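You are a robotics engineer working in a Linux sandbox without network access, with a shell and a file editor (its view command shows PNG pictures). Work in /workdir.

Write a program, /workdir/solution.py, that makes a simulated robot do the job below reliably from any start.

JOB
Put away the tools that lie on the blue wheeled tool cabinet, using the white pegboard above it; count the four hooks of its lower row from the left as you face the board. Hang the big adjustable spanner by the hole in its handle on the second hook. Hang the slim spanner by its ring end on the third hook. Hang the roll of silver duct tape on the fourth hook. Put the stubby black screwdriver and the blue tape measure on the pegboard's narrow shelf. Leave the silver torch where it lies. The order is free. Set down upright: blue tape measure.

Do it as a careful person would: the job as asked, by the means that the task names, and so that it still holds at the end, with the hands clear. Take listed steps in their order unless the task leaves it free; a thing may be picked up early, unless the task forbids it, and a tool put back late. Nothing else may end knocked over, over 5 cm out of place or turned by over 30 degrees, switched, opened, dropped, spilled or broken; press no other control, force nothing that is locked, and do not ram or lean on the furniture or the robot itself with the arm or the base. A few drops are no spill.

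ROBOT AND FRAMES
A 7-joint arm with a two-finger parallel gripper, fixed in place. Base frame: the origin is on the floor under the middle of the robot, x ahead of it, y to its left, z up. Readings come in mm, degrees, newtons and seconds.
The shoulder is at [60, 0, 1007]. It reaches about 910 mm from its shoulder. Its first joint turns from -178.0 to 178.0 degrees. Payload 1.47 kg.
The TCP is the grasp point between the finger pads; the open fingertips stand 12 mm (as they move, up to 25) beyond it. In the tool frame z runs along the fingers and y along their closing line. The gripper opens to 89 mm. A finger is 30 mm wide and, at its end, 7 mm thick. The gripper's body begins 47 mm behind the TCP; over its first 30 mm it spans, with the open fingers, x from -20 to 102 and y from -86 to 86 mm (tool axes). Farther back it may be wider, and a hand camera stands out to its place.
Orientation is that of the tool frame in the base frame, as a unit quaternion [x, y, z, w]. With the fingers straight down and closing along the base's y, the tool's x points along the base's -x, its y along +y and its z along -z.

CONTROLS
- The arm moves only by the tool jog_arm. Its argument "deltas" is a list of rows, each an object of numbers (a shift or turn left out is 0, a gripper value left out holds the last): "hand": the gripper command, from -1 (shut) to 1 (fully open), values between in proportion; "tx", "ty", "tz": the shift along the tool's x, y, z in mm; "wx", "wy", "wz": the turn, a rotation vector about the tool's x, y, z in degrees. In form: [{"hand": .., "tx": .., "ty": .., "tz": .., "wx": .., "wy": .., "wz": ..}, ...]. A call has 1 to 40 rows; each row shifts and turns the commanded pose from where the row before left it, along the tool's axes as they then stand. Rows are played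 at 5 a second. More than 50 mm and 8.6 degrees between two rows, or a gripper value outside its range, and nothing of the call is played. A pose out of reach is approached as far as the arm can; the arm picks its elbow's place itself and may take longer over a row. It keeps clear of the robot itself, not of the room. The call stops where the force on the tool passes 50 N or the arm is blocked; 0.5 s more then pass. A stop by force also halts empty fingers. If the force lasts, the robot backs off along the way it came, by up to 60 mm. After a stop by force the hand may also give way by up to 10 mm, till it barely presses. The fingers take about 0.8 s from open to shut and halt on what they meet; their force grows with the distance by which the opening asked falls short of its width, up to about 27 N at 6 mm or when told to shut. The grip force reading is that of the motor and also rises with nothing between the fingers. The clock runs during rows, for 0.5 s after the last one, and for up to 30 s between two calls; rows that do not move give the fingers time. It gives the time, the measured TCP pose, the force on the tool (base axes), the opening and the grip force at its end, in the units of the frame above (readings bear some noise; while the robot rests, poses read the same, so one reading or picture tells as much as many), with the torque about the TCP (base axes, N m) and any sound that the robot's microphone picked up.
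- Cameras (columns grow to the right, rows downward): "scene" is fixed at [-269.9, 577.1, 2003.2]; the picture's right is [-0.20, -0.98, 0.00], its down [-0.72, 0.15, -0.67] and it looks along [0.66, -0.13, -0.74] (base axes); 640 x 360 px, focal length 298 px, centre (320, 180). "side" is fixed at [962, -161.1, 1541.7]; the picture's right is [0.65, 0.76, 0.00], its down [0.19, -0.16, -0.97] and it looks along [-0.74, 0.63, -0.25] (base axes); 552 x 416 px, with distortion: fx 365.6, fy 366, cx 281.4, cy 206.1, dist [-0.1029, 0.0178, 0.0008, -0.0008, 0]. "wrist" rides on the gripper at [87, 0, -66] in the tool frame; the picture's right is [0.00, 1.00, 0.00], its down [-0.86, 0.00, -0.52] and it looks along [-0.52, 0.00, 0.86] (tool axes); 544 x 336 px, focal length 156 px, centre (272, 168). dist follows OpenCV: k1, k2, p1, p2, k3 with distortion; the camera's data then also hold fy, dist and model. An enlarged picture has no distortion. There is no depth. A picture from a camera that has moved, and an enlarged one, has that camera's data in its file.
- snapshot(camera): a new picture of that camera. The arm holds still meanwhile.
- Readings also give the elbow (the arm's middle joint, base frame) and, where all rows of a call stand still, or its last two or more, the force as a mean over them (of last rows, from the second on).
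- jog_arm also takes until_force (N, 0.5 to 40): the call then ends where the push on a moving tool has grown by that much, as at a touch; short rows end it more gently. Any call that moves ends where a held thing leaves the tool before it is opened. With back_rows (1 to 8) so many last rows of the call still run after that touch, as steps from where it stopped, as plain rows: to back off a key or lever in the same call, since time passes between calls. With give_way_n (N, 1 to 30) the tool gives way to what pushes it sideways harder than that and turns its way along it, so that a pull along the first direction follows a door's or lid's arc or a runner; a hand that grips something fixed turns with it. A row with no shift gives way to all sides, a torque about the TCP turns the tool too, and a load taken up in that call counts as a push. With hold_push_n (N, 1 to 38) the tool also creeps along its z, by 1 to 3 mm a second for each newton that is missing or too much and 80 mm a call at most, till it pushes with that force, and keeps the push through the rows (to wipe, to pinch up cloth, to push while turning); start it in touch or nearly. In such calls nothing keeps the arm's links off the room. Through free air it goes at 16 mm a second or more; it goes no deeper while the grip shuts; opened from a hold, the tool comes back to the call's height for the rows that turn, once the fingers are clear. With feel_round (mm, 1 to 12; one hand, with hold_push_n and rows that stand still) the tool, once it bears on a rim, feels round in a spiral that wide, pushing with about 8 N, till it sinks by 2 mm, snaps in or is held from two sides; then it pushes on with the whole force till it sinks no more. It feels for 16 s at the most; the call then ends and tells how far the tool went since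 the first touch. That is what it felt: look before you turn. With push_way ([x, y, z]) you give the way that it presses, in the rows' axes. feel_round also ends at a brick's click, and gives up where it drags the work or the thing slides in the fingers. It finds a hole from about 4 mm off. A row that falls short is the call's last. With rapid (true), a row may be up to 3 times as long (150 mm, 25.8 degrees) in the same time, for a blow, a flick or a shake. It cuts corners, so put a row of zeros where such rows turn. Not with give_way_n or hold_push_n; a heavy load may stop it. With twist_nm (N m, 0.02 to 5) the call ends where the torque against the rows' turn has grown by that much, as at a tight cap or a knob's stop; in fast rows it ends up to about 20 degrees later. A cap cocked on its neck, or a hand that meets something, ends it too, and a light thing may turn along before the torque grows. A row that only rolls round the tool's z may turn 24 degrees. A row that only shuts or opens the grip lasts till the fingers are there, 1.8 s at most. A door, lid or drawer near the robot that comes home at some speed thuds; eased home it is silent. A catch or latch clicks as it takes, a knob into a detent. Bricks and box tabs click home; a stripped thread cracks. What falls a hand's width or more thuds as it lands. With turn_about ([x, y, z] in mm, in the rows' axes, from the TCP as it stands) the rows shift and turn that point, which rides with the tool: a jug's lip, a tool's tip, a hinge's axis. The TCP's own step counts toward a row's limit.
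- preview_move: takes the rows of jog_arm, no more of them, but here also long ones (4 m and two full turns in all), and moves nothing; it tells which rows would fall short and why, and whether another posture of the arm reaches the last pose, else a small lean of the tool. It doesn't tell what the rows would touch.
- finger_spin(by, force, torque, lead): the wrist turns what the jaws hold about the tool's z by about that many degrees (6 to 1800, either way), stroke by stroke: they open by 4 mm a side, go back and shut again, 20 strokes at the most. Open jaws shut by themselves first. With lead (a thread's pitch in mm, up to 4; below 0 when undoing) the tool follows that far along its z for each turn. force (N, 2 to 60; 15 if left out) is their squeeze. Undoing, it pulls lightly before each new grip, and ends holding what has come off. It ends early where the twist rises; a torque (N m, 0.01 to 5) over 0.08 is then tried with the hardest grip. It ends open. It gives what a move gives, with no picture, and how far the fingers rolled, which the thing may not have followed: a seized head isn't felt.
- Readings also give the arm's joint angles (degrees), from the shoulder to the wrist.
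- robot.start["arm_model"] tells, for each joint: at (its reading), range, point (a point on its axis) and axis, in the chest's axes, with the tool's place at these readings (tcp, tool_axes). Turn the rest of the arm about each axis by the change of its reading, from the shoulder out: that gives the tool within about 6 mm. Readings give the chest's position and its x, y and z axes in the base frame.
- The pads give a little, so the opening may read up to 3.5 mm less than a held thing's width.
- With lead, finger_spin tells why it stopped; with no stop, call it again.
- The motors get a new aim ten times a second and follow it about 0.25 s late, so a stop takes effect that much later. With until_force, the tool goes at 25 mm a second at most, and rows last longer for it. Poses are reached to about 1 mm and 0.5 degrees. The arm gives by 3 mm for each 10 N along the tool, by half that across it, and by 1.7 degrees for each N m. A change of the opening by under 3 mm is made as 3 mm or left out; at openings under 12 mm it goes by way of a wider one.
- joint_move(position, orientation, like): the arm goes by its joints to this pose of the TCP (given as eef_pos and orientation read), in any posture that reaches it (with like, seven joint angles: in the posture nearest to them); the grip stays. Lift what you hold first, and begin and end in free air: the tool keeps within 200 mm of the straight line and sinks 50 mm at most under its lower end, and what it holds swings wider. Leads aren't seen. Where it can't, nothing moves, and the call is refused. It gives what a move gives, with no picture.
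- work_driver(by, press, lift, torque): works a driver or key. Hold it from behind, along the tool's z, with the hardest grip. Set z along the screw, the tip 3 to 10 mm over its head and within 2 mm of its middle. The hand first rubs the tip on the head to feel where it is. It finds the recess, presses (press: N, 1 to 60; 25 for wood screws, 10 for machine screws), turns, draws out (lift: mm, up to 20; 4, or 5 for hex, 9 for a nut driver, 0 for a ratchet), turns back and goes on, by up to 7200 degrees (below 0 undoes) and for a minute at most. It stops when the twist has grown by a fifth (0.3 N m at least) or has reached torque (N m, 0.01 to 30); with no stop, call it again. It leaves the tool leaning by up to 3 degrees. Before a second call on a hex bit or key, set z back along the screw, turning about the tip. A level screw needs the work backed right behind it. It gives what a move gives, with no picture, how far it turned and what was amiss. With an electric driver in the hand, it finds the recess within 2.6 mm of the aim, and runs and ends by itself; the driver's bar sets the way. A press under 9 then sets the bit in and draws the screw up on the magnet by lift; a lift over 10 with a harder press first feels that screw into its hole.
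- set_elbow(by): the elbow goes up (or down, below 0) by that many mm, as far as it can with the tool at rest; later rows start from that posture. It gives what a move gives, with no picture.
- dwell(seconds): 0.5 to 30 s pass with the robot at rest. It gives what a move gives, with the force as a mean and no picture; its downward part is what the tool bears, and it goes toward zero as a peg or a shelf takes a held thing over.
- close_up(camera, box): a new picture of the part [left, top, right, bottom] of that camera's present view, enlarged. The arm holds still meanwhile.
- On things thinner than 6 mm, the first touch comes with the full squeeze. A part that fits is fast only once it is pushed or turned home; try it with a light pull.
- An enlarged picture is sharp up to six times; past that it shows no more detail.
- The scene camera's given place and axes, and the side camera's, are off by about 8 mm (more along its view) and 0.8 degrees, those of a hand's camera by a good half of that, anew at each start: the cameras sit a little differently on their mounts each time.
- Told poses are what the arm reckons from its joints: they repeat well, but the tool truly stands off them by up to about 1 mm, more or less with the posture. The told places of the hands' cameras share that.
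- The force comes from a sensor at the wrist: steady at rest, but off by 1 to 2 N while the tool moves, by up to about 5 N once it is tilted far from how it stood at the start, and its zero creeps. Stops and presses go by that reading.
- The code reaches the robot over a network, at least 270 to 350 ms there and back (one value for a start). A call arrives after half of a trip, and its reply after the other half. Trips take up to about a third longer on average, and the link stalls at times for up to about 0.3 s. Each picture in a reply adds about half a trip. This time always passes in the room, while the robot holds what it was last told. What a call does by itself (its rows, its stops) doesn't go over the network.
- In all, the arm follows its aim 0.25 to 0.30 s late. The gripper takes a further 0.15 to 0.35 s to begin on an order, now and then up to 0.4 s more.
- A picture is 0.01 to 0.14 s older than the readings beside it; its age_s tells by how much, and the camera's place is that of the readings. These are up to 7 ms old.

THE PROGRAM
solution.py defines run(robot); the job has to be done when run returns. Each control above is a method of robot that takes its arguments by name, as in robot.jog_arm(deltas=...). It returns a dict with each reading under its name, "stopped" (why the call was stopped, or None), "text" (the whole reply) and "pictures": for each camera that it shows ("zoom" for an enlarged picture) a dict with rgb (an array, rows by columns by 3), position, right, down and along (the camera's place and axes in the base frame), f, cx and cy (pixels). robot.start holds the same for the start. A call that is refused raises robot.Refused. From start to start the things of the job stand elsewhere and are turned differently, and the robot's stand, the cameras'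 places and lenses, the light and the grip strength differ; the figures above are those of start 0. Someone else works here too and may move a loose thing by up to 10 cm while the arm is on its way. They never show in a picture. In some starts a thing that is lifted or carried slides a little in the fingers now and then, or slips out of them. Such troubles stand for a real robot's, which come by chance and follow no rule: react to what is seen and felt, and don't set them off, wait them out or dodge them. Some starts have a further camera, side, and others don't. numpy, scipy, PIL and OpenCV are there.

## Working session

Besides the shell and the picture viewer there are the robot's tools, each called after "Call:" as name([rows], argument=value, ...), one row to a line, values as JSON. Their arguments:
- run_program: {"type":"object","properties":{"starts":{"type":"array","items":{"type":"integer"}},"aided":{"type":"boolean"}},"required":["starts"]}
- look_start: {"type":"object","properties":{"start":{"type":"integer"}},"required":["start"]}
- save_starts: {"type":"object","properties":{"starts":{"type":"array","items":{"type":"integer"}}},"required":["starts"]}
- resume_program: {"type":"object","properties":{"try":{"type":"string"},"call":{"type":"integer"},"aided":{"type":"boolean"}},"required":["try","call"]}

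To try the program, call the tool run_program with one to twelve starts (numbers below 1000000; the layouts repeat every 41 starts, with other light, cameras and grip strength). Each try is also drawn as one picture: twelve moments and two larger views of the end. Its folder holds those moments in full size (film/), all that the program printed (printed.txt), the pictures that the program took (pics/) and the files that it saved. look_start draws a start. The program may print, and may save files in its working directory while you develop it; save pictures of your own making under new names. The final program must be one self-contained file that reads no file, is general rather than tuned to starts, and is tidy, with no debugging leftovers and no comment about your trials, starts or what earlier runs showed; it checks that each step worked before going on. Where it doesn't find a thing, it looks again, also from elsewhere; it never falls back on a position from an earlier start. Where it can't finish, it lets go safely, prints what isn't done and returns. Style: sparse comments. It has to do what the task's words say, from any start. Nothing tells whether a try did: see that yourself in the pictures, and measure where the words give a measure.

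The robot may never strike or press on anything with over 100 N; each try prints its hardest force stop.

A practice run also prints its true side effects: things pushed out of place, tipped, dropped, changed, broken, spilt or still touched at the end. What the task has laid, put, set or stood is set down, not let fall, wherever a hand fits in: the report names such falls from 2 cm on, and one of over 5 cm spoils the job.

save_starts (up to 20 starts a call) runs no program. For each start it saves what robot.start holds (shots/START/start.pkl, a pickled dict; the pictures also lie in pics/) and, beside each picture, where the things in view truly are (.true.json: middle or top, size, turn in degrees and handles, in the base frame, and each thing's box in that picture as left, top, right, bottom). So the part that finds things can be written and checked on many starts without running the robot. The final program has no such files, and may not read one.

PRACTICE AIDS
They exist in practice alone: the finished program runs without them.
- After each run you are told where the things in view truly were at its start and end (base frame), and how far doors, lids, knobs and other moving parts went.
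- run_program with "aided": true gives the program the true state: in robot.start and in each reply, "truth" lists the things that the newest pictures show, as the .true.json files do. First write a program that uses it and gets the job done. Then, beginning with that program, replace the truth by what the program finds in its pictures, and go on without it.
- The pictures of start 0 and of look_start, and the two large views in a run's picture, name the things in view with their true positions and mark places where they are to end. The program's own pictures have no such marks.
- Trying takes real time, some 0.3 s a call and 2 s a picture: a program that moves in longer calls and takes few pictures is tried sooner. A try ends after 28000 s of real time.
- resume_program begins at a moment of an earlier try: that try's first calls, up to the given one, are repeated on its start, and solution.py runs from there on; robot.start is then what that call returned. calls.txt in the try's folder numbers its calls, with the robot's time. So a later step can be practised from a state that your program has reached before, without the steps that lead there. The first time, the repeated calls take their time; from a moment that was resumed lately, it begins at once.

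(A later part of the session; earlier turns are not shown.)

```bash
cd /workdir/dev; ls; ls src; wc -l src/*; cat build.sh; ls ../runs | tail -30
```

```text
build.sh
cal0.py
collect.py
dbg.py
ed.py
elbows.py
ex1.py
ex2.py
ex3.py
exlib.py
exp1.py
exp2.py
exph.py
fits.py
ik.pkl
kin.py
lib.py
meas.py
meas2.py
mont.py
shots.py
slides.py
spy.py
src
src_017
src_020
summ.py
t_bench.py
t_cab.py
t_dbg.py
t_fit.py
t_gap.py
t_hang.py
t_hold.py
t_hold_fn.py
t_hook.py
t_ik.py
t_ik2.py
t_ik3.py
t_lower.py
t_map.py
t_pick.py
t_plan.py
t_prof.py
t_rim.py
t_room.py
t_route.py
t_scr.py
t_search.py
t_show.py
t_slip.py
t_survey.py
t_tm.py
t_tmp.py
x0.npy
zero.py
10_head.py
20_arm.py
30_eyes.py
35_edges.py
40_things.py
50_find.py
60_plan.py
65_scout.py
70_job.py
  150 src/10_head.py
  330 src/20_arm.py
  167 src/30_eyes.py
  129 src/35_edges.py
  222 src/40_things.py
  127 src/50_find.py
  154 src/60_plan.py
  133 src/65_scout.py
  259 src/70_job.py
 1671 total
#!/bin/sh
cd /workdir/dev
if [ "$1" = final ]; then cat src/*.py > ../solution.py; else cat src/*.py dbg.py > ../solution.py; fi
python3 -m py_compile ../solution.py && rm -rf ../__pycache__ && wc -l ../solution.py
015_start2
016_start1
016_start3
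016_start4
016_start5
017_start11
017_start13
017_start23
017_start6
017_start7
017_start8
018_start6
019_start12
019_start14
019_start15
019_start16
019_start6
019_start9
020_start0
020_start10
020_start16
020_start17
020_start19
020_start20
020_start21
020_start22
020_start24
020_start25
020_start26
020_start27
```

```bash
cd /workdir/dev; cat src/10_head.py src/20_arm.py
```

```text
"""Put the tools on the cabinet away on the pegboard.

Work is done in a room frame: x runs right along the board, y into the board
(its face is y = 0) and z up from the floor. Lengths are in mm, angles in degrees.
"""
import copy
from collections import namedtuple

import cv2
import numpy as np
from scipy import ndimage
from scipy.optimize import least_squares
from scipy.spatial.transform import Rotation

X, Y, Z = np.eye(3)
inv = np.linalg.inv
rng = np.random.default_rng(0)

MAT = 960.0
CABINET, CABINET_Y = np.array([337.0, 226.0]), -208.0
RIM_WIDTH, RIM_HEIGHT = 6.5, 12.0
PEG_PITCH = 25.4
SHELF_Y, SHELF_Z, SHELF_DEPTH = -47.0, 1228.0, 86.0
HOOK_XS = PEG_PITCH * np.array([-14.5, -4.5, 4.5, 14.5])
HOOK_REACH, HOOK_RISE, TIP_LENGTH = 74.0, 9.8, 19.5
TIP_WAY = np.array([0, -0.438, 0.899])


class Trouble(Exception):
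    """A step did not work out."""


class Lost(Trouble):
    """The carried thing has left the fingers."""


class Regrip(Trouble):
    """The carried thing has to be laid down and taken anew."""


class Moved(Trouble):
    """The things on the mat are not where they were seen."""


# ---------------------------------------------------------------- geometry

def unit(v):
    v = np.asarray(v, float)
    return v / np.maximum(np.linalg.norm(v, axis=-1, keepdims=True), 1e-9)


def frame(p=(0, 0, 0), R=np.eye(3)):
    p, R = np.asarray(p, float), np.asarray(R, float)
    T = np.zeros(np.broadcast_shapes(p.shape[:-1], R.shape[:-2]) + (4, 4))
    T[..., :3, :3], T[..., :3, 3], T[..., 3, 3] = R, p, 1
    return T


def spin(axis, angle):
    a = np.radians(angle)
    i, j = (axis + 1) % 3, (axis + 2) % 3
    R = np.zeros(np.shape(a) + (3, 3))
    R[..., axis, axis] = 1
    R[..., i, i] = R[..., j, j] = np.cos(a)
    R[..., j, i], R[..., i, j] = np.sin(a), -np.sin(a)
    return R


def turn(axis, angle):
    return frame(R=spin(axis, angle))


def twist(v):
    """Frames from rows of a shift and a rotation vector."""
    v = np.asarray(v, float)
    return frame(v[..., :3], Rotation.from_rotvec(v[..., 3:], degrees=True).as_matrix())


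def untwist(T):
    return np.r_[T[:3, 3], Rotation.from_matrix(T[:3, :3]).as_rotvec(degrees=True)]


def apart(A, B):
    """Distance and angle between two poses."""
    d = untwist(inv(A) @ B)
    return np.linalg.norm(d[:3]), np.linalg.norm(d[3:])


def axes(z, x):
    z = unit(z)
    x = unit(x - np.dot(x, z) * z)
    return np.stack([x, np.cross(z, x), z], 1)


def moved(T, points):
    return np.asarray(points, float) @ np.swapaxes(T[..., :3, :3], -1, -2) + T[..., None, :3, 3]


def at(T, point):
    return T[..., :3, :3] @ np.asarray(point, float) + T[..., :3, 3]


def between(A, B, step, angle):
    """Poses from after A up to B, no more than a step or an angle apart."""
    d = untwist(inv(A) @ B)
    n = int(np.ceil(max(np.linalg.norm(d[:3]) / step, np.linalg.norm(d[3:]) / angle, 1e-6)))
    return list(A @ twist(np.arange(1, n + 1)[:, None] / n * d))


def heading(v):
    return np.degrees(np.arctan2(v[1], v[0]))


def grid(*ranges):
    return np.stack(np.meshgrid(*ranges, indexing="ij"), -1).reshape(-1, len(ranges)).astype(float)


def level(T, z):
    return frame((*T[:2, 3], z), spin(2, heading(T[:, 0])))


def block(low, high):
    """An obstacle: middle, half sizes, yaw and corner radius in plan."""
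    low, high = np.array(low, float), np.array(high, float)
    return np.r_[(low + high) / 2, (high - low) / 2, 0, 0]


def gaps(balls, blocks):
    """For each ball (x, y, z, radius), its distance from the nearest block."""
    bx, by, bz, radius = np.moveaxis(balls, -1, 0).astype(np.float32, order="C")
    best = np.full_like(bx, 1e6)
    for x, y, z, hx, hy, hz, yaw, r in np.array(blocks, np.float32):
        c, s = np.cos(np.radians(yaw)), np.sin(np.radians(yaw))
        dx, dy = (c * (bx - x) + s * (by - y), c * (by - y) - s * (bx - x)) if yaw else (bx - x, by - y)
        plan = np.maximum(np.abs(dx) - (hx - r), 0) ** 2 + np.maximum(np.abs(dy) - (hy - r), 0) ** 2
        if r:
            plan = np.maximum(np.sqrt(plan) - r, 0) ** 2
        best = np.minimum(best, plan + np.maximum(np.abs(bz - z) - hz, 0) ** 2)
    return np.sqrt(best) - radius


def padded(points, margin):
    return (np.asarray(points)[:, None] + grid(*[(-margin, margin)] * 3)).reshape(-1, 3)


def carried(T, balls):
    p = moved(T, balls[:, :3])
    return np.concatenate([p, np.broadcast_to(balls[:, 3:], p.shape[:-1] + (1,))], -1)


# ---------------------------------------------------------------- the arm

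SHOULDER = np.array([60.0, 0, 1007])
UPPER, FORE, WRIST = np.array([[52.5, 0, 293], [-77.5, 0, 342.5], [-76, 0, 246.8]])
FLIP = np.diag([-1.0, -1, 1])
OPEN = 88.9
ROW_KEYS = ("tx", "ty", "tz", "wx", "wy", "wz")
CRAMPED, SHORT = "there is no room for the arm", "the arm falls short"
MAST = [block((-140, 130, 700), (-60, 210, 1500)), block((-135, 80, 1495), (15, 260, 1595))]
COLUMN = [block((-10, -70, 600), (130, 70, 1070))]
UPPER_BALLS = np.array([[20, 0, 170, 70], [52, 0, 250, 62], [52, 45, 293, 62], [52, -45, 293, 62]], float)
FORE_BALLS = np.array([[-77, 0, z, 50] for z in (90, 150, 210)]
                      + [[0, -70, 0, 52], [-38, -80, 42, 46], [-77, -80, 90, 48], [-77, -40, 100, 48]], float)
YOKE_BALLS = np.array([[0, s * y, z, r] for s in (-1, 1) for y, z, r in ((35, -85, 42), (50, -40, 40), (48, 0, 44))], float)
WRIST_BALLS = np.array([[0, 0, 0, 48], [-40, 0, 10, 50], [-76, 0, -5, 50], [-76, 0, 35, 46]], float)
WRIST_SWING = np.array([[0, 0, -WRIST[2], 140]])


def finger_tip(width):
    """How far the fingertips stand beyond the TCP at an opening."""
    return np.sqrt(55.0 ** 2 - (35.5 - (OPEN - width) / 2) ** 2) - 30


def hand_balls(width):
    tip, w = finger_tip(width), width / 2
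    side = [(x, w + 4, tip - z, 4) for x in (-11, 0, 11) for z in (4, 13)]
    side += [(x, w + 7, tip - z, 7) for x in (-8, 8) for z in (20, 33)]
    side += [(0, w + 13, tip - 47, 15), (0, 44 + 0.8 * w, -44 - 0.6 * w, 12), (0, 30 + w, -40 - 0.3 * w, 12),
             (0, 31, -69, 24), (0, 25, -100, 31), (0, 17, -135, 38), (-45, 8, -100, 21)]
    middle = [(0, 0, -69, 24), (0, 0, -175, 41), (0, -45, -175, 14), (95, 0, -88, 24), (62, 0, -116, 14)]
    return np.array(side + [(x, -y, z, r) for x, y, z, r in side] + middle, float)


def links(q):
    """Frames of the upper arm, forearm, wrist yoke, wrist and tool in the base frame."""
    R3 = spin(2, q[..., 0]) @ spin(1, q[..., 1]) @ spin(2, q[..., 2])
    R4 = R3 @ spin(1, q[..., 3])
    R5 = R4 @ spin(2, q[..., 4])
    R6 = R5 @ spin(1, q[..., 5])
    elbow = SHOULDER + R3 @ UPPER
    wrist = elbow + R4 @ FORE
    return (frame(SHOULDER, R3), frame(elbow, R4), frame(wrist, R5), frame(wrist, R6),
            frame(wrist + R6 @ WRIST, R6 @ spin(2, q[..., 6]) @ FLIP))


def solve(T, limits):
    """Joint angles that give a tool pose, sampled over the last joint."""
    q7 = np.arange(limits[6, 0], limits[6, 1], 2.0)
    R6 = T[:3, :3] @ FLIP @ spin(2, -q7)
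    wrist = T[:3, 3] - SHOULDER - R6 @ WRIST
    a, b = np.linalg.norm(UPPER), np.linalg.norm(FORE)
    bend = ((wrist ** 2).sum(1) - a * a - b * b) / (2 * a * b)
    q7, R6, wrist, bend = (v[np.abs(bend) < 0.985] for v in (q7, R6, wrist, bend))
    q4 = np.degrees(np.arccos(bend) + np.arctan2(UPPER[0], UPPER[2]) - np.arctan2(FORE[0], FORE[2]))
    R4 = spin(1, q4)
    w, w3 = unit(wrist), unit(UPPER + R4 @ FORE)
    cone = (w3 * R4[:, :, 2]).sum(1)
    f3 = unit(R4[:, :, 2] - cone[:, None] * w3)
    lean = (R6[:, :, 1] * w).sum(1)
    e1 = unit(R6[:, :, 1] - lean[:, None] * w)
    swivel = -cone * lean / np.sqrt((1 - cone ** 2) * (1 - lean ** 2) + 1e-12)
    found = []
    for side in (1, -1):
        f = swivel[:, None] * e1 + side * np.sqrt(np.clip(1 - swivel ** 2, 0, 1))[:, None] * np.cross(w, e1)
        R3 = np.stack([w, f, np.cross(w, f)], 2) @ np.stack([w3, f3, np.cross(w3, f3)], 1)
        M = np.swapaxes(R3 @ R4, 1, 2) @ R6
        for s in (1, -1):
            q = np.degrees([np.arctan2(s * R3[:, 1, 2], s * R3[:, 0, 2]), s * np.arccos(np.clip(R3[:, 2, 2], -1, 1)),
                            np.arctan2(s * R3[:, 2, 1], -s * R3[:, 2, 0]), np.radians(q4),
                            np.arctan2(-M[:, 0, 1], M[:, 1, 1]), np.arctan2(-M[:, 2, 0], M[:, 2, 2]), np.radians(q7)])
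            found.append(q.T[np.abs(swivel) < 1])
    q = np.concatenate(found)
    return q[((q > limits[:, 0]) & (q < limits[:, 1])).all(1)]


def follow(q, poses, stops):
    """The postures along tool poses, as the robot turns its joints as little as it can."""
    track = []
    for T in np.repeat(poses, 2, 0):
        upper, fore, yoke, wrist, tool = links(q)
        shafts = np.stack([0 * q[..., :3] + Z, spin(2, q[..., 0])[..., 1], upper[..., :3, 2], fore[..., :3, 1],
                           yoke[..., :3, 2], wrist[..., :3, 1], tool[..., :3, 2]], -2)
        levers = tool[..., None, :3, 3] - np.stack([upper, upper, upper, fore, yoke, wrist, tool], -3)[..., :3, 3]
        effect = np.concatenate([np.cross(shafts, levers) / 300, shafts], -1)
        miss = np.concatenate([(T - tool)[..., :3, 3] / 300, np.cross(tool[..., :3, :3], T[:3, :3], axis=-2).sum(-1) / 2], -1)
        for _ in range(2):
            step = np.degrees(effect @ np.linalg.solve(np.swapaxes(effect, -1, -2) @ effect + 1e-4 * np.eye(6), miss[..., None]))[..., 0]
            effect = effect * np.where(step > 0, q < stops[:, 1], q > stops[:, 0])[..., None]
        q = np.clip(q + step / np.maximum(np.abs(step).max(-1, keepdims=True) / 20, 1), *stops.T)
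        track.append(q)
    return np.array(track[1::2])


def shortened(path, passable):
    for _ in range(80):
        if len(path) == 2:
            break
        i = rng.integers(1, len(path) - 1)
        q = path[i] + rng.random(7) * 0.6 * ((path[i - 1] + path[i + 1]) / 2 - path[i])
        if passable(path[i - 1], path[i + 1]):
            del path[i]
        elif passable(path[i - 1], q) and passable(q, path[i + 1]):
            path[i] = q
    return path


def arm_balls(q):
    return np.concatenate([carried(T, b) for T, b in zip(links(q), (UPPER_BALLS, FORE_BALLS, YOKE_BALLS, WRIST_BALLS))], -2)


def own_gap(q):
    balls = arm_balls(q)
    return np.minimum(gaps(balls, MAST).min(-1), gaps(balls[..., len(UPPER_BALLS) + len(FORE_BALLS):, :], COLUMN).min(-1))


class Arm:
    """Moves the robot in the room frame, clear of the blocks, and on long ways also of the fences."""

    def __init__(self, robot):
        self.robot, self.reading = robot, robot.start
        self.stops = np.array(robot.start["arm_model"]["range"], float)
        self.limits = self.stops + [8, -8]
        self.room = np.eye(4)
        self.blocks, self.fences = [], []
        self.load = None
        self.held_width = None

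    @property
    def pose(self):
        R = Rotation.from_quat(self.reading["orientation"]).as_matrix()
        return inv(self.room) @ frame(self.reading["eef_pos"], R)

    @property
    def joints(self):
        return np.array(self.reading["joint angles"], float)

    @property
    def width(self):
        return self.reading["width"]

    @property
    def force(self):
        return self.room[:3, :3].T @ np.array(self.reading.get("mean force", self.reading["contact_force"]))

    def tool_balls(self, width=None, load=None):
        balls = hand_balls(self.width if width is None else width)
        load = self.load if load is None else load
        return balls if load is None else np.vstack([balls, load])

    def arm_gap(self, q, blocks):
        balls = arm_balls(q)
        balls[..., :3] = moved(inv(self.room), balls[..., :3])
        return gaps(balls, blocks).min(-1)

    def margins(self, q):
        """How far postures keep from the robot itself, the blocks and the fences, and how well a load keeps over the mat."""
        tool, balls = links(q)[4], self.tool_balls()
        own = np.min([own_gap(q), gaps(carried(tool, balls), MAST + COLUMN).min(-1) - 20,
                      4 * (150 - q[..., 3]), 4 * (160 - q[..., 5])], 0)
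        tool = inv(self.room) @ tool
        room = [np.minimum(gaps(carried(tool, balls), b).min(-1), self.arm_gap(q, b)) for b in (self.blocks, self.fences)]
        x, y, z = np.moveaxis(tool[..., :3, 3], -1, 0)
        edge = np.min([CABINET[0] - np.abs(x), y - CABINET_Y + CABINET[1], MAT + 500 - z], 0)
        return np.stack([own, *room, edge + 1e3 * (self.load is None)], -1)

    def strain(self, q):
        """A cost for postures with a low elbow, a stretched arm, a straight wrist or a joint near its stop."""
        room = np.minimum(q - self.limits[:, 0], self.limits[:, 1] - q)
        return (np.clip(25 - room, 0, None).sum(-1) * 3 + np.clip(np.abs(q[..., 3] - 90) - 30, 0, None) * 3
                + np.clip(18 - np.abs(q[..., 5]), 0, None) * 2 + (1300 - links(q)[1][..., 2, 3]) * 0.5)

    def handy_postures(self, T, blocks):
        q = solve(T, self.limits)
        q = q[np.unique(np.round(q / 25), axis=0, return_index=True)[1]]
        q = q[np.minimum(own_gap(q), self.arm_gap(q, blocks)) > 8]
        return q[np.argsort(self.strain(q))[:60]]

    def course(self, q, poses, blocks):
        """For postures that begin a way through the poses: whether the arm gets through, and at what cost."""
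        poses = self.room @ np.array(poses[:1] + [T for a, b in zip(poses, poses[1:]) for T in between(a, b, 30, 3)])
        track = follow(q, poses, self.stops)
        miss = (np.abs(links(track)[4] - poses[:, None]) * (100, 100, 100, 1)).max((2, 3))
        track = track[::-2]
        gap = np.minimum(own_gap(track), self.arm_gap(track, blocks)).min(0)
        free = ((track > self.stops[:, 0] + 2) & (track < self.stops[:, 1] - 2)).all((0, 2))
        good = free & (gap > 8) & (miss.max(0) < 10) & (miss[-1] < 2)
        return good, self.strain(track).max(0) + np.clip(50 - gap, 0, None) * 2 + 200 * ~good

    def postures(self, poses, blocks, bound=1e4):
        """Postures to begin a way through the poses in, and their costs, which take in those of the postures near by."""
        for T in (poses[-1], poses[0]):
            q = self.handy_postures(self.room @ T, blocks)
            if not len(q) or self.strain(q[0]) > bound:
                return q[:0], np.zeros(0)
        good, cost = self.course(q, poses, blocks)
        weight = np.exp(-((q[good, None] - q) ** 2).sum(2) / 40 ** 2)
        return q[good], weight @ cost / weight.sum(1)

    def route(self, goal):
        """Postures that lead to the goal, by growing a tree from each end."""
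        ends = np.array([self.joints, goal])
        slack, need = self.margins(ends) - 1, np.full(4, 25.0)

        def advance(a, b):
            q = np.linspace(a, b, int(np.abs(b - a).max() / 2) + 2)
            floor = (slack + 0.5 * np.abs(q[:, None] - ends).max(2, keepdims=True)).min(1)
            bad = (self.margins(q) < np.minimum(floor, need)).any(1)
            return q[int(0.8 * bad.argmax())] if bad.any() else b

        trees = [[ends[0]]], [[ends[1]]]
        for n in range(600):
            need[3] = 25 - max(n - 200, 0) / 2
            aim = np.clip(ends[0] + rng.random() * (goal - ends[0]) + rng.normal(0, 15 + n / 8, 7), *self.limits.T) if n else goal
            for tree in trees if n % 2 else trees[::-1]:
                path = min(tree, key=lambda p: np.linalg.norm(p[-1] - aim))
                tree.append(path + [advance(path[-1], aim)])
                met, aim = tree[-1][-1] is aim, tree[-1][-1]
            if met:
                return shortened(trees[0][-1] + trees[1][-1][-2::-1], lambda a, b: advance(a, b) is b)
        raise Trouble("no clear way for the arm")

    def take(self, reply):
        self.reading = reply
        if self.load is not None and (self.width < self.held_width * 0.55 or "left the tool" in (reply["stopped"] or "")):
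            self.held_width = self.load = None
            raise Lost("it slipped out of the fingers")
        return reply["stopped"]

    def nearest(self, postures, costs):
        return postures[(costs + np.linalg.norm(postures - self.joints, axis=1)).argmin()]

    def travel(self, goals, costs):
        """Go to the tool pose that the postures share, planning anew if the elbow goes its own way."""
        target = inv(self.room) @ links(goals[0])[4]
        stuck = 0
        for _ in range(14):
            way = self.route(self.nearest(goals, costs))
            dense = np.concatenate([np.linspace(a, b, int(np.abs(b - a).max()) + 2)[1:] for a, b in zip(way, way[1:])])
            poses = inv(self.room) @ links(dense)[4]
            step, angle = (40, 8) if self.load is None else (25, 6)
            rows, last = [], self.pose
            for i in range(len(poses)):
                ahead = apart(last, poses[min(i + 1, len(poses) - 1)])
                if i == len(poses) - 1 or ahead[0] > step or ahead[1] > angle:
                    rows.append(i)
                    last = poses[i]
            for n in range(0, len(rows), 12):
                leg = rows[n:n + 12]
                stop = self.jog(poses[leg], 49, 8.5)
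                if stop and "force" in stop:
                    raise Trouble(f"the arm was stopped on its way ({stop})")
                self.raise_elbow(dense[leg[-1]])
                if not self.is_at(poses[leg[-1]]):
                    stuck += 1
                    if stuck > 1:
                        self.repose(dense[leg[-1]])
                    break
                if leg[-1] != rows[-1] and np.abs(self.joints - dense[leg[-1]]).max() > 30:
                    break
            if self.is_at(target):
                return
        raise Trouble("the arm does not get there")

    def is_at(self, T):
        distance, angle = apart(self.pose, T)
        return distance < 5 and angle < 2.5

    def raise_elbow(self, q):
        """Bring the elbow up to where a posture has it, if the wrist has room to swing."""
        rise = links(q)[1][2, 3] - self.reading["elbow"][2]
        if rise > 40 and gaps(carried(self.pose, WRIST_SWING), self.blocks).min() > 0:
            self.take(self.robot.set_elbow(by=float(rise)))

    def repose(self, q):
        """Let the robot change to a posture by its joints, which is only safe in free air."""
        T = links(q)[4]
        if self.margins(np.array([q, self.joints]))[:, :3].min() > 70:
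            try:
                self.take(self.robot.joint_move(position=T[:3, 3].tolist(), like=q.tolist(),
                                                orientation=Rotation.from_matrix(T[:3, :3]).as_quat().tolist()))
            except self.robot.Refused:
                pass

    def reach(self, poses):
        """Go to the handiest of several tool poses; earlier ones are preferred."""
        options = []
        for rank, T in enumerate(poses):
            if gaps(carried(T, self.tool_balls()), self.blocks + self.fences).min() > 20:
                q, cost = self.postures([T], self.blocks + self.fences)
                if len(q):
                    options.append(((cost + np.linalg.norm(q - self.joints, axis=1)).min() + 6 * rank, q, cost))
        if not options:
            raise Trouble("a pose is out of reach")
        self.travel(*min(options, key=lambda o: o[0])[1:])

    def jog(self, poses, step=12.0, angle=4.0, keep=5.0, **options):
        """Go in straight lines through the poses while the arm keeps clear; returns why it stopped, if it did."""
        path = [self.pose]
        for T in poses:
            path += between(path[-1], T, step, angle)
        while len(path) > 1:
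            gap = self.arm_gap(follow(self.joints, self.room @ np.array(path[:41]), self.stops), self.blocks)
            count = np.logical_and.accumulate(gap[1:] > min(keep, gap[0] - 1)).sum()
            if not count:
                return CRAMPED
            rows = [dict(zip(ROW_KEYS, untwist(inv(a) @ b).tolist())) for a, b in zip(path[:count], path[1:])]
            stop = self.take(self.robot.jog_arm(deltas=rows, **options))
            if stop or not self.is_at(path[count]):
                return stop or SHORT
            path = path[count:]
        return None

    def feel(self, T, force, step=12.0):
        """Go to a pose until a touch; returns whether there was one."""
        stop = self.jog([T], step, until_force=force)
        if stop and "force" not in stop:
            raise Trouble(stop)
        return bool(stop)

    def shifted(self, v):
        return frame(v) @ self.pose

    def rest(self, seconds=0.5):
        self.take(self.robot.dwell(seconds=seconds))
        return self.force

    def set_width(self, width):
        self.take(self.robot.jog_arm(deltas=[{"hand": float(np.clip(2 * width / OPEN - 1, -1, 1))}]))
```

```bash
cd /workdir/dev; cat src/70_job.py
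```

```text
# ---------------------------------------------------------------- the job

MOST_TRIES = 12


class Job(Scout):
    def __init__(self, robot):
        super().__init__(robot)
        self.tools = [t for kind in (Screwdriver, TapeMeasure, DuctTape, Spanner) for t in self.things if isinstance(t, kind)]
        self.hold = None
        self.way_out = []

    def hands(self, path):
        return [T @ self.hold for T in path]

    def held_pose(self):
        return self.arm.pose @ inv(self.hold)

    def set_hold(self, thing, pose):
        self.hold = inv(pose) @ self.arm.pose
        self.arm.load, self.arm.held_width = carried(inv(self.hold), thing.balls), self.arm.width

    def back_out(self):
        way, self.way_out = self.way_out, []
        if way:
            self.arm.jog(way, step=5, until_force=20)

    def pick(self, thing, plan):
        arm, grip = self.arm, plan.grip
        self.keep_clear()
        arm.set_width(grip.opening)
        arm.travel(*plan.postures)
        self.confirm(thing)
        if thing.tries % 2:
            self.confirm_neighbours(thing)
        hand = thing.pose @ grip.pose
        if sweep([stand_off(hand), hand], hand_balls(grip.opening), self.blocks(thing)[1:]) < 0:
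            raise Trouble("there is no room for the fingers")
        self.way_out = [stand_off(hand)]
        if arm.jog([stand_off(hand), hand], until_force=6):
            raise Moved("the hand met something on its way down")
        seen = refit(thing.edges, thing.pose, without([self.close_look(thing)], self.others(thing)),
                     (9, 9, 0, 0, 0, 9), True, frame(at(thing.pose, thing.middle)), 0.25)
        off = untwist(inv(seen.pose @ grip.pose) @ arm.pose)
        if seen.score < 0.15 < seen.sight or np.linalg.norm(off[:3]) > 6:
            raise Moved("it is not between the fingers")
        arm.set_width(0)
        if abs(arm.width - grip.width) > 6:
            arm.set_width(grip.opening)
            raise Moved("the fingers did not close on it as they should")
        thing.pose = arm.pose @ inv(grip.pose @ twist(off * (1, 0, 1, 0, 1, 0)))
        if isinstance(thing, Spanner):
            seen = self.sight(thing, self.eyes.look(padded(moved(thing.pose, thing.telltale), 24)), 1.5)
            thing.pose = seen.pose if seen.score > 0.5 else thing.pose
        self.set_hold(thing, thing.pose)
        thing.pose, self.way_out = None, lifting(arm.pose)[1:]
        arm.jog(lifting(arm.pose))
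        self.way_out = []

    def check_hold(self, thing):
        """Look how the thing sits in the fingers now; returns how far it has slid or turned."""
        arm, start, exact = self.arm, self.arm.pose, isinstance(thing, Spanner)
        sags = frame(np.outer(thing.sags, start[2, 1] * start[:3, 1] - Z))
        for aside in (0, 60, -60) if exact else (0,):
            if aside:
                arm.jog([frame(aside * X) @ start], step=20)
            pose = self.held_pose()
            view = self.eyes.look(padded(moved(pose, thing.telltale), 28), not isinstance(thing, ShelfThing))
            seen = refit(thing.edges, pose, [view], thing.give, exact, arm.pose, 0.05 if exact else 0.23, sags)
            slid = max(apart(pose, seen.pose))
            if seen.score > 0.65 if exact else seen.score > 0.42 and slid > 6:
                self.set_hold(thing, seen.pose)
                return slid
        return 0

    def present(self, thing, goals, planned=None):
        """Bring the held thing to where a goal's path begins, and give that path."""
        arm = self.arm
        for _ in range(4):
            held = thing, self.hold, arm.width, arm.joints
            path = planned and self.best_goal(*held, [(planned, 0)], 400)
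            _, planned, postures = path if path and path[1] else self.best_goal(*held, goals)
            if planned is None:
                raise Regrip("it cannot go there as it is held")
            self.keep_clear()
            arm.travel(*postures)
            if self.check_hold(thing) < 5:
                return planned
        raise Regrip("it keeps sliding in the fingers")

    def lower(self, depth):
        """Go down gently till the held thing bears on something."""
        if not self.arm.feel(self.arm.shifted(-depth * Z), 3, 1):
            raise Trouble("nothing takes its weight")

    def let_go(self, thing, pose, placed):
        arm = self.arm
        thing.pose, thing.placed, arm.load = pose, placed, None
        arm.set_width(arm.width + LET_GO)
        self.way_out = [arm.pose @ frame((0, 0, -70)) if placed else stand_off(arm.pose)]
        self.back_out()

    def carry_in(self, path):
        """Take the held thing along a path to just over its end; a touch near a station shifts the rest."""
        arm, aside = self.arm, np.eye(4)
        self.way_out = [arm.pose]
        for hand in self.hands(path[1:-1]):
            if arm.feel(aside @ hand, 5):
                short = (arm.pose - hand)[:3, 3] * (1, 1, 0)
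                aside = frame(short + 2 * unit(short))
                if np.linalg.norm(short) > 12 or arm.feel(aside @ hand, 5):
                    raise Trouble("it met something on the way to its place")
            self.way_out.insert(0, aside @ hand)
        arm.feel(frame((0, 0, 10)) @ aside @ path[-1] @ self.hold, 4, 4)

    def set_down(self, thing, goals, planned=None, placed=True):
        path = self.present(thing, goals, planned)
        self.carry_in(path)
        self.lower(26)
        pose = self.held_pose()
        if placed and pose[2, 3] > path[-1][2, 3] + (9 if isinstance(thing, ShelfThing) else 15):
            raise Trouble("it comes to rest too high")
        self.let_go(thing, pose if placed and isinstance(thing, DuctTape) else level(pose, path[-1][2, 3]), placed)

    def thread(self, thing, path):
        """Lower a spanner's hole over the hook's tip, and feel that it has caught."""
        arm = self.arm
        over, through = self.hands(path[1:3])
        self.way_out = [frame((0, -70, -30)) @ over]
        if arm.jog([frame((0, -25, -5)) @ over], step=20) or arm.feel(over, 4) or arm.jog([over]):
            raise Trouble("it did not get over the hook")
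        self.way_out.insert(0, over)
        if arm.feel(through, 3, 2):
            raise Trouble("the hook's tip missed the hole")
        self.way_out.insert(0, through)
        if not arm.feel(arm.shifted(path[2][:3, 0] * (thing.play + 4)), 2.5, 1):
            raise Trouble("the hook does not hold it")
        arm.jog([through])

    def ease_along(self, path):
        """Follow a path on the hook, giving way where it binds; the last few degrees may be left to the spanner."""
        arm, relief = self.arm, np.zeros(3)
        free = arm.rest()
        for T in [T for a, b in zip(path, path[1:]) for T in between(a, b, 4, 9)]:
            for _ in range(4):
                stop = arm.jog([frame(relief) @ T @ self.hold], step=2, angle=2.5, keep=35, until_force=6)
                if stop in (CRAMPED, SHORT) and T[2, 0] < -0.9:
                    return
                push = arm.force - free
                if np.linalg.norm(push) > 3:
                    relief += unit(push) * min(0.12 * np.linalg.norm(push), 1)
                if not stop:
                    break
            else:
                raise Trouble("it binds on the hook")
            self.way_out.insert(0, arm.pose)

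    def hang(self, thing, goals, planned):
        path = self.present(thing, goals, planned)
        self.thread(thing, path)
        self.ease_along(path[2:])
        self.lower(thing.play + 6)
        self.let_go(thing, self.held_pose(), True)

    def deliver(self, thing, planned):
        """Take the held thing to its place, by another way if one fails."""
        for attempt in range(3):
            goals = [(path, cost + 50 * attempt * rng.random()) for path, cost in thing.goals(self.hooks)]
            try:
                return (self.hang if isinstance(thing, Spanner) else self.set_down)(thing, goals, None if attempt else planned)
            except (Lost, Regrip):
                raise
            except Trouble as trouble:
                print(f"{thing.name}: {trouble}")
                self.back_out()
        raise Regrip("it needs a new grip")

    def choose(self):
        """The next move: in the usual order, unless a tool is hemmed in."""
        moves = []
        for thing in self.tools:
            if not thing.placed and thing.pose is not None and thing.tries < MOST_TRIES:
                moves.append(self.next_move(thing))
                if moves[-1].cost < (560 if isinstance(thing, ShelfThing) else 420):
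                    return moves[-1]
        return min((move for move in moves if move.plan.grip), key=lambda move: move.cost, default=None)

    def put_away(self, move):
        thing = move.thing
        thing.tries += 1
        self.pick(thing, move.plan)
        if move.turning:
            return self.set_down(thing, self.mat_goals(thing), move.plan.goal, False)
        self.deliver(thing, move.plan.goal)
        if not self.is_in_place(thing) and not self.inspect(thing):
            thing.placed = False
            raise Moved("it did not stay in its place")

    def lay_down(self):
        """Lower whatever is held onto the freest part of the mat, just as it is held."""
        arm = self.arm
        load, arm.load = arm.load, None
        if load is None:
            return
        self.back_out()
        spots = grid(range(-220, 221, 40), range(-300, -139, 40), [MAT])
        poses = frame(spots, arm.pose[:3, :3])
        room = np.minimum(gaps(carried(poses, arm.tool_balls(load=load)) * (1, 1, 0, 1) + (0, 0, MAT, 0), self.loose()).min(1), 40)
        down = poses[(room - 0.05 * np.linalg.norm(spots - arm.pose[:3, 3], axis=1)).argmax()]
        arm.jog([frame((0, 0, max(arm.pose[2, 3] - MAT, 130))) @ down], until_force=10)
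        arm.jog([down], step=3, until_force=3)
        arm.set_width(arm.width + LET_GO)
        arm.jog([stand_off(arm.pose)], until_force=10)

    def recover(self, move, trouble):
        """Get back to an empty hand in free air, and find the things anew if they may have moved."""
        arm, thing = self.arm, move.thing
        try:
            if arm.load is not None:
                self.back_out()
                self.set_down(thing, self.mat_goals(thing), placed=False)
        except Trouble:
            self.lay_down()
        if thing.pose is None:
            arm.set_width(move.plan.grip.opening)
            self.way_out = [arm.pose @ frame((0, 0, -70))] if self.way_out else []
        self.back_out()
        if thing.pose is None or isinstance(trouble, Moved):
            self.survey()
        if thing.pose is None and not move.turning:
            thing.pose = move.plan.goal[-1]
            thing.placed = self.inspect(thing)
            thing.pose = thing.pose if thing.placed else None

    def work(self):
        self.find_bearings()
        for _ in range(3):
            self.survey()
            while move := self.choose():
                try:
                    self.put_away(move)
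                except Trouble as trouble:
                    print(f"{move.thing.name}: {trouble}")
                    self.recover(move, trouble)
            for thing in self.tools:
                thing.placed = thing.placed and self.inspect(thing)
            if all(thing.placed for thing in self.tools):
                return


def run(robot):
    job = Job(robot)
    try:
        job.work()
    except (Trouble, robot.Refused) as trouble:
        print(f"Stopped: {trouble}")
        job.lay_down()
    left = [thing.name for thing in job.tools if not thing.placed]
    print("Not done: " + ", ".join(left) if left else "All five tools are put away.")
```

```bash
cd /workdir/dev; cat src/30_eyes.py src/35_edges.py
```

```text
# ---------------------------------------------------------------- pictures

HAND_CAMERA = frame((87, 0, -66), axes((-0.5176, 0, 0.8556), Y))
BODY_SLOPE = 0.76


class View:
    """A picture and its camera's pose in the room."""

    def __init__(self, picture, room=np.eye(4), mount=np.eye(4)):
        self.rgb = np.asarray(picture["rgb"], np.float32)
        self.f, self.centre = picture["f"], np.array([picture["cx"], picture["cy"]]) - 0.5
        self.told = frame(picture["position"], axes(picture["along"], np.array(picture["right"], float)))
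        self.pose = inv(room) @ self.told @ mount
        self.free = np.ones(self.rgb.shape[:2], np.float32)
        self.blurred = {}

    @property
    def eye(self):
        return self.pose[:3, 3]

    def project(self, points):
        p = (points - self.eye) @ self.pose[:3, :3]
        return self.centre + self.f * p[..., :2] / np.maximum(p[..., 2:], 1e-2)

    def rays(self, pixels):
        return np.c_[(pixels - self.centre) / self.f, np.ones(len(pixels))]

    def hide(self, balls):
        for ball in balls:
            depth = (ball[:3] - self.eye) @ self.pose[:3, 2]
            if depth > ball[3] + 15:
                stretch = np.linalg.norm(ball[:3] - self.eye) / depth
                middle = tuple(int(v) for v in self.project(ball[:3]))
                cv2.circle(self.free, middle, int(self.f * (ball[3] + 2) * stretch / depth), 0, -1)

    def tones(self, blur):
        """Log brightness, blueness and the free area, blurred by about that many pixels."""
        blur = 2 ** (np.round(2 * np.log2(max(blur, 0.6))) / 2)
        if blur not in self.blurred:
            rgb = cv2.GaussianBlur(self.rgb, (0, 0), blur)
            self.blurred[blur] = np.dstack([np.log(rgb.mean(2) + 10), blueness(rgb), self.free])
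        return self.blurred[blur]

    def flat(self, plane, half, scale, image=None):
        """The picture laid onto a plane's x and y; also where it is valid."""
        x, y = (np.arange(-h, h + 1e-6, scale) for h in half)
        points = plane[:3, 3] + x[None, :, None] * plane[:3, 0] + y[:, None, None] * plane[:3, 1]
        pixels = self.project(points).astype(np.float32)
        image = self.rgb if image is None else image
        return (cv2.remap(image, pixels, None, cv2.INTER_LINEAR, borderMode=cv2.BORDER_REPLICATE),
                cv2.remap(self.free, pixels, None, cv2.INTER_LINEAR) > 0.99)


def blueness(rgb):
    return (rgb[..., 2] - rgb[..., 0]) / (rgb[..., 2] + rgb[..., 0] + 25)


def aimed(eye, target, up=Z, roll=0.0, raise_by=15.0):
    """A tool pose whose camera sees the target somewhat above the fingers."""
    way = np.subtract(target, eye, dtype=float)
    return frame(eye, axes(way, np.cross(way, up))) @ turn(2, roll) @ turn(0, -raise_by) @ inv(HAND_CAMERA)


class Eyes:
    def __init__(self, arm):
        self.arm, self.mount = arm, np.eye(4)

    def look(self, points=None, mask_hand=True):
        """A picture of the hand's camera, enlarged to hold the points."""
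        arm, whole = self.arm, self.arm.robot.start["pictures"]["wrist"]
        size = np.array(whole["rgb"].shape[1::-1], float)
        zoom = 1.0
        if points is not None:
            p = moved(inv(arm.pose @ HAND_CAMERA), points)
            pixels = np.clip([whole["cx"], whole["cy"]] + whole["f"] * p[:, :2] / np.maximum(p[:, 2:], 1), 0, size)
            low, high = pixels.min(0), pixels.max(0)
            zoom = min(6.0, (size / (high - low + 4)).min())
        if zoom > 1.1:
            half = size / zoom / 2
            middle = np.clip((low + high) / 2, half, size - half)
            box = np.round(np.r_[middle - half, middle + half]).astype(int).tolist()
            picture = arm.robot.close_up(camera="wrist", box=box)["pictures"]["zoom"]
        else:
            picture = arm.robot.snapshot(camera="wrist")["pictures"]["wrist"]
        view = View(picture, arm.room, self.mount)
        if mask_hand:
            view.hide(carried(arm.pose, hand_balls(arm.width)))
        view.free[max(int(view.centre[1] + BODY_SLOPE * view.f), 0):] = 0
        return view


def find_cabinet(view, near, reach, scale, yaws):
    """The blue rim around the dark mat, searched about a frame: its pose and a score."""
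    half = np.array([reach, reach])
    rgb, seen = view.flat(near @ frame((0, 0, MAT + RIM_HEIGHT)), half, scale)
    blue = (np.clip(blueness(rgb) * 5, 0, 1) * seen).astype(np.float32)
    dark = (rgb.mean(2) < 0.42 * np.percentile(view.rgb.mean(2), 80)) * (1 - blue) * seen
    steps = np.arange(-440, 441, scale)
    spots = np.stack(np.meshgrid(steps, steps), -1)

    def match(yaw):
        out = (np.abs(spots @ spin(2, yaw)[:2, :2]) - CABINET).max(-1)

        def band(middle, width):
            weight = np.exp(-((out - middle) / width) ** 2)
            return (weight / weight.sum()).astype(np.float32)

        score = (cv2.filter2D(blue, -1, band(-5, 7) - band(-30, 12), borderType=cv2.BORDER_CONSTANT)
                 + cv2.filter2D(dark, -1, band(-35, 18) - band(20, 14), borderType=cv2.BORDER_CONSTANT))
        row, column = np.unravel_index(score.argmax(), score.shape)
        return float(score.max()), yaw, np.array([column, row]) * scale - half

    best = max((match(yaw) for yaw in yaws), key=lambda m: m[0])
    score, yaw, middle = max((match(best[1] + d) for d in np.arange(-2, 2.1, 0.5)), key=lambda m: m[0])
    return near @ frame((*middle, 0), spin(2, yaw)), score


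def peg_holes(view):
    """Pixels of the pegboard's holes."""
    plane, half = frame((0, 0, 1500), spin(0, 90)), np.array([430.0, 230.0])
    rgb, seen = view.flat(plane, half, 1.0)
    grey = rgb.mean(2)
    board = cv2.medianBlur(grey.astype(np.uint8), 21).astype(np.float32)
    spot = cv2.GaussianBlur((board - grey) / (board + 5), (0, 0), 2.2)
    if seen.sum() < 1000:
        return np.zeros((0, 2))
    plain = ndimage.minimum_filter(board * seen, 25, mode="constant") > 0.65 * np.percentile(board[seen], 80)
    points = []
    for row, column in np.argwhere((spot == ndimage.maximum_filter(spot, 15)) & (spot > 0.08) & plain):
        weight = np.clip(spot[row - 8:row + 9, column - 8:column + 9] - 0.4 * spot[row, column], 0, None)
        points.append((*(np.array(ndimage.center_of_mass(weight))[::-1] + (column - 8, row - 8) - half), 0))
    points = moved(plane, np.reshape(points, (-1, 3)))
    return view.project(points[unit(points - view.eye)[:, 1] > 0.6])


def fit_board(views, room):
    """From the lattice of holes: the room frame, the hand camera's true mount, one hole's x and z, and the misfit."""
    rays = [view.rays(peg_holes(view)) for view in views]
    if min(len(r) for r in rays) < 25:
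        return room, np.eye(4), None, np.inf

    def board(x):
        return room @ twist([0, x[6], 0, 0, 0, x[7]])

    def hits(x, i):
        T = inv(board(x)) @ views[i].told @ twist(x[:6])
        d = rays[i] @ T[:3, :3].T
        return (T[:3, 3] - d * T[1, 3] / d[:, 1:2])[:, ::2] - x[8:]

    def wave(x, i):
        return np.exp(2j * np.pi * hits(x, i) / PEG_PITCH).mean(0)

    def misfit(x, cells):
        e = np.concatenate([hits(x, i) - c for i, c in enumerate(cells)]).ravel()
        return np.r_[e / (1 + e * e) ** 0.25, x[:3] / 4, x[3:6] / 0.4]

    tries = [np.r_[np.zeros(6), g, 0, 0] for g in grid(np.arange(-60, 61, 3), np.arange(-4, 4.1, 0.5))]
    x = max(tries, key=lambda x: sum(np.abs(wave(x, i)).sum() for i in range(len(views))))
    x[8:] = np.angle(wave(x, 0)) / (2 * np.pi) * PEG_PITCH
    for n in list(range(1, len(views) + 1)) + [len(views)]:
        cells = [np.round(hits(x, i) / PEG_PITCH - np.angle(wave(x, i)) / (2 * np.pi)) * PEG_PITCH for i in range(n)]
        fit = least_squares(misfit, x, args=(cells,))
        x = fit.x
    return board(x), twist(x[:6]), x[8:], np.median(np.abs(fit.fun))


# ---------------------------------------------------------------- fitting shapes to pictures

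# An edge sample is a row: two points (the one farther out makes the outline), the edge's tangent and outward
# normal, a radius, the way it must face to be seen, and its kind. Four samples in a row make one stretch.
DARK, ANY, BRIGHT, BLUE = -1, 0, 1, 2
Sighting = namedtuple("Sighting", "pose score sight")


def along(points, count):
    points = np.asarray(points, float)
    run = np.r_[0, np.cumsum(np.linalg.norm(np.diff(points, axis=0), axis=1))]
    marks = (np.arange(4 * count) + 0.5) / (4 * count) * run[-1]
    spot = [np.stack([np.interp(marks + d, run, p) for p in points.T], 1) for d in (-0.7, 0, 0.7)]
    return spot[1], unit(spot[2] - spot[0])


def samples(a, b, tangent, normal, radius, facing, kind):
    columns = a, b, tangent, normal, np.reshape(radius, (-1, 1)), facing, [kind]
    return np.hstack([np.broadcast_to(c, (len(a), np.shape(c)[-1])) for c in columns]).astype(np.float32)


def wall(points, heights, count, kind, rim=0):
    """The side of an outline that has the material on its left.

    With rim it is hidden from below, and seen edge-on it shows its upper (1) or lower (-1) rim.
    """
    spots, tangent = along(np.c_[points, np.zeros(len(points))], count)
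    normal = np.cross(tangent, Z)
    return samples(spots + heights[0] * Z, spots + heights[1] * Z, tangent, normal + rim * 0.25 * Z, 0,
                   abs(rim) * unit(Z + normal / 3), kind)


def crest(x, z, radius, side, facing):
    """Where a face that is rounded about y turns out of sight."""
    spots, _ = along([(x, -11, z), (x, 11, z)], 2)
    return samples(spots, spots, Y, side * X, radius, facing * X, ANY)


def arc(radius, first, last, middle=(0, 0)):
    a = np.radians(np.linspace(first, last, 40))
    return np.stack([np.cos(a), np.sin(a)], 1) * radius + middle


def lathe(profile, count, kind):
    """Both sides of a body of revolution about x."""
    spots, _ = along(profile, count)
    axis = np.outer(spots[:, 0], X)
    return np.vstack([samples(axis, axis, X, s * Y, spots[:, 1], 0 * Z, kind) for s in (1, -1)])


def rod(a, b, radius, count):
    way = np.subtract(b, a, dtype=float)
    T = frame(a, axes(np.cross(way, X), way))
    return placed(T, lathe([(0, radius), (np.linalg.norm(way), radius)], count, DARK))


def placed(T, edges):
    edges = edges.copy()
    for i in (0, 3, 6, 9, 13):
        edges[:, i:i + 3] = edges[:, i:i + 3] @ T[:3, :3].T + (i < 6) * T[:3, 3]
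    return edges


def mirrored(edges):
    return placed(np.diag([1, -1, 1, 1]), edges)


def outline(edges, poses, view, size):
    """Pixels just inside and outside of each edge at each pose, and how well the edge faces the camera."""
    camera = (inv(poses) @ view.pose).astype(np.float32)
    eye, R = camera[:, None, :3, 3], camera[:, :3, :3]
    a, b = edges[:, :3] - eye, edges[:, 3:6] - eye
    ray = unit(a)
    out = np.cross(edges[:, 6:9], ray)
    seen = np.clip(np.linalg.norm(out, axis=-1) * 4 - 1, 0, 1)
    if edges[:, 13:16].any():
        seen *= np.where(edges[:, 13:16].any(1), np.clip(-5 * (ray * edges[:, 13:16]).sum(-1) - 0.3, 0, 1), 1)
    out = unit(out) * np.where((out * edges[:, 9:12]).sum(-1, keepdims=True) < 0, -1, 1).astype(np.float32)
    spot = (np.where((b * out).sum(-1, keepdims=True) > 0, b, a) + edges[:, 12:13] * out) @ R
    step = size * out @ R
    inside, outside = ((view.centre + view.f * p[..., :2] / np.maximum(p[..., 2:], 1)).astype(np.float32)
                       for p in (spot - step, spot + step))
    return inside, outside, seen * (spot[..., 2] > 10)


def agreement(edges, poses, views, size, signed):
    """For each pose, how well the edges show in the views (0 to 1), and what share of them is in sight."""
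    total, weight, sight = 0, 1e-3, 0
    kind = edges[::4, 16] * (signed | (edges[::4, 16] == BLUE))
    full = np.stack([np.select([kind == BRIGHT, kind == DARK], [0.5, 0.3], 0.16), np.full(len(kind), 0.15)], 1).repeat(4, 0)
    for view in views:
        scale = view.f / np.linalg.norm(at(poses[0], edges[0, :3]) - view.eye)
        pixels = max(size * scale, 0.9)
        inside, outside, facing = outline(edges, poses, view, pixels / scale)
        image = view.tones(pixels / 2)
        inside, outside = (cv2.remap(image, p, None, cv2.INTER_LINEAR) for p in (inside, outside))
        seen = facing * (inside[..., 2] > 0.99) * (outside[..., 2] > 0.99)
        step = np.tanh((inside - outside)[..., :2] / full)
        step = (np.where(kind.repeat(4) == BLUE, step[..., 1], step[..., 0]) * seen).reshape(len(poses), -1, 4).sum(2)
        total = total + np.where(kind == ANY, np.abs(step), step * np.sign(kind)).sum(1)
        weight, sight = weight + seen.sum(1), np.maximum(sight, seen.sum(1) / (facing.sum(1) + 1))
    return total / (weight + 0.1 * len(edges)), sight


def settle(edges, start, views, spread, signed, pivot=np.eye(4), sizes=(3.0, 0.6), crowd=600, trust=0.0):
    """Search about a pose, by the given spread in the pivot's axes, for the best fit: that pose and its score."""
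    spread, keep = np.array(spread, float), 24
    tries = rng.normal(size=(crowd, 6))
    tries[0] = 0
    for n, size in enumerate(np.geomspace(*sizes, 14)):
        poses = pivot @ twist(tries * spread) @ inv(pivot) @ start
        score = agreement(edges, poses, views, size, signed)[0] - trust * (tries ** 2).sum(1)
        order = np.argsort(-score)[:keep]
        best = tries[order]
        a, b, c = (rng.random((3, 130)) ** 1.5 * keep).astype(int)
        tries = np.vstack([best, best[a] + 0.6 * (best[b] - best[c]) + rng.normal(size=(130, 6)) * 0.25 * 0.75 ** n])
    pose = poses[order[0]]
    score, sight = agreement(edges, pose[None], views, max(1.2, sizes[1]), signed)
    return Sighting(pose, float(score[0]), float(sight[0]))


def refit(edges, pose, views, spread, signed, pivot, margin, shifts=(np.eye(4),)):
    """The fit right at a pose, unless one farther off is better by a margin."""
    near = settle(edges, pose, views, np.minimum(spread, 0.5), signed, pivot, (1.5, 0.6), 100, 0.01)
    far = max((settle(edges, S @ pose, views, spread, signed, S @ pivot, crowd=1200, trust=0.006) for S in shifts),
              key=lambda seen: seen.score)
    return far if far.score > near.score + margin else near
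```

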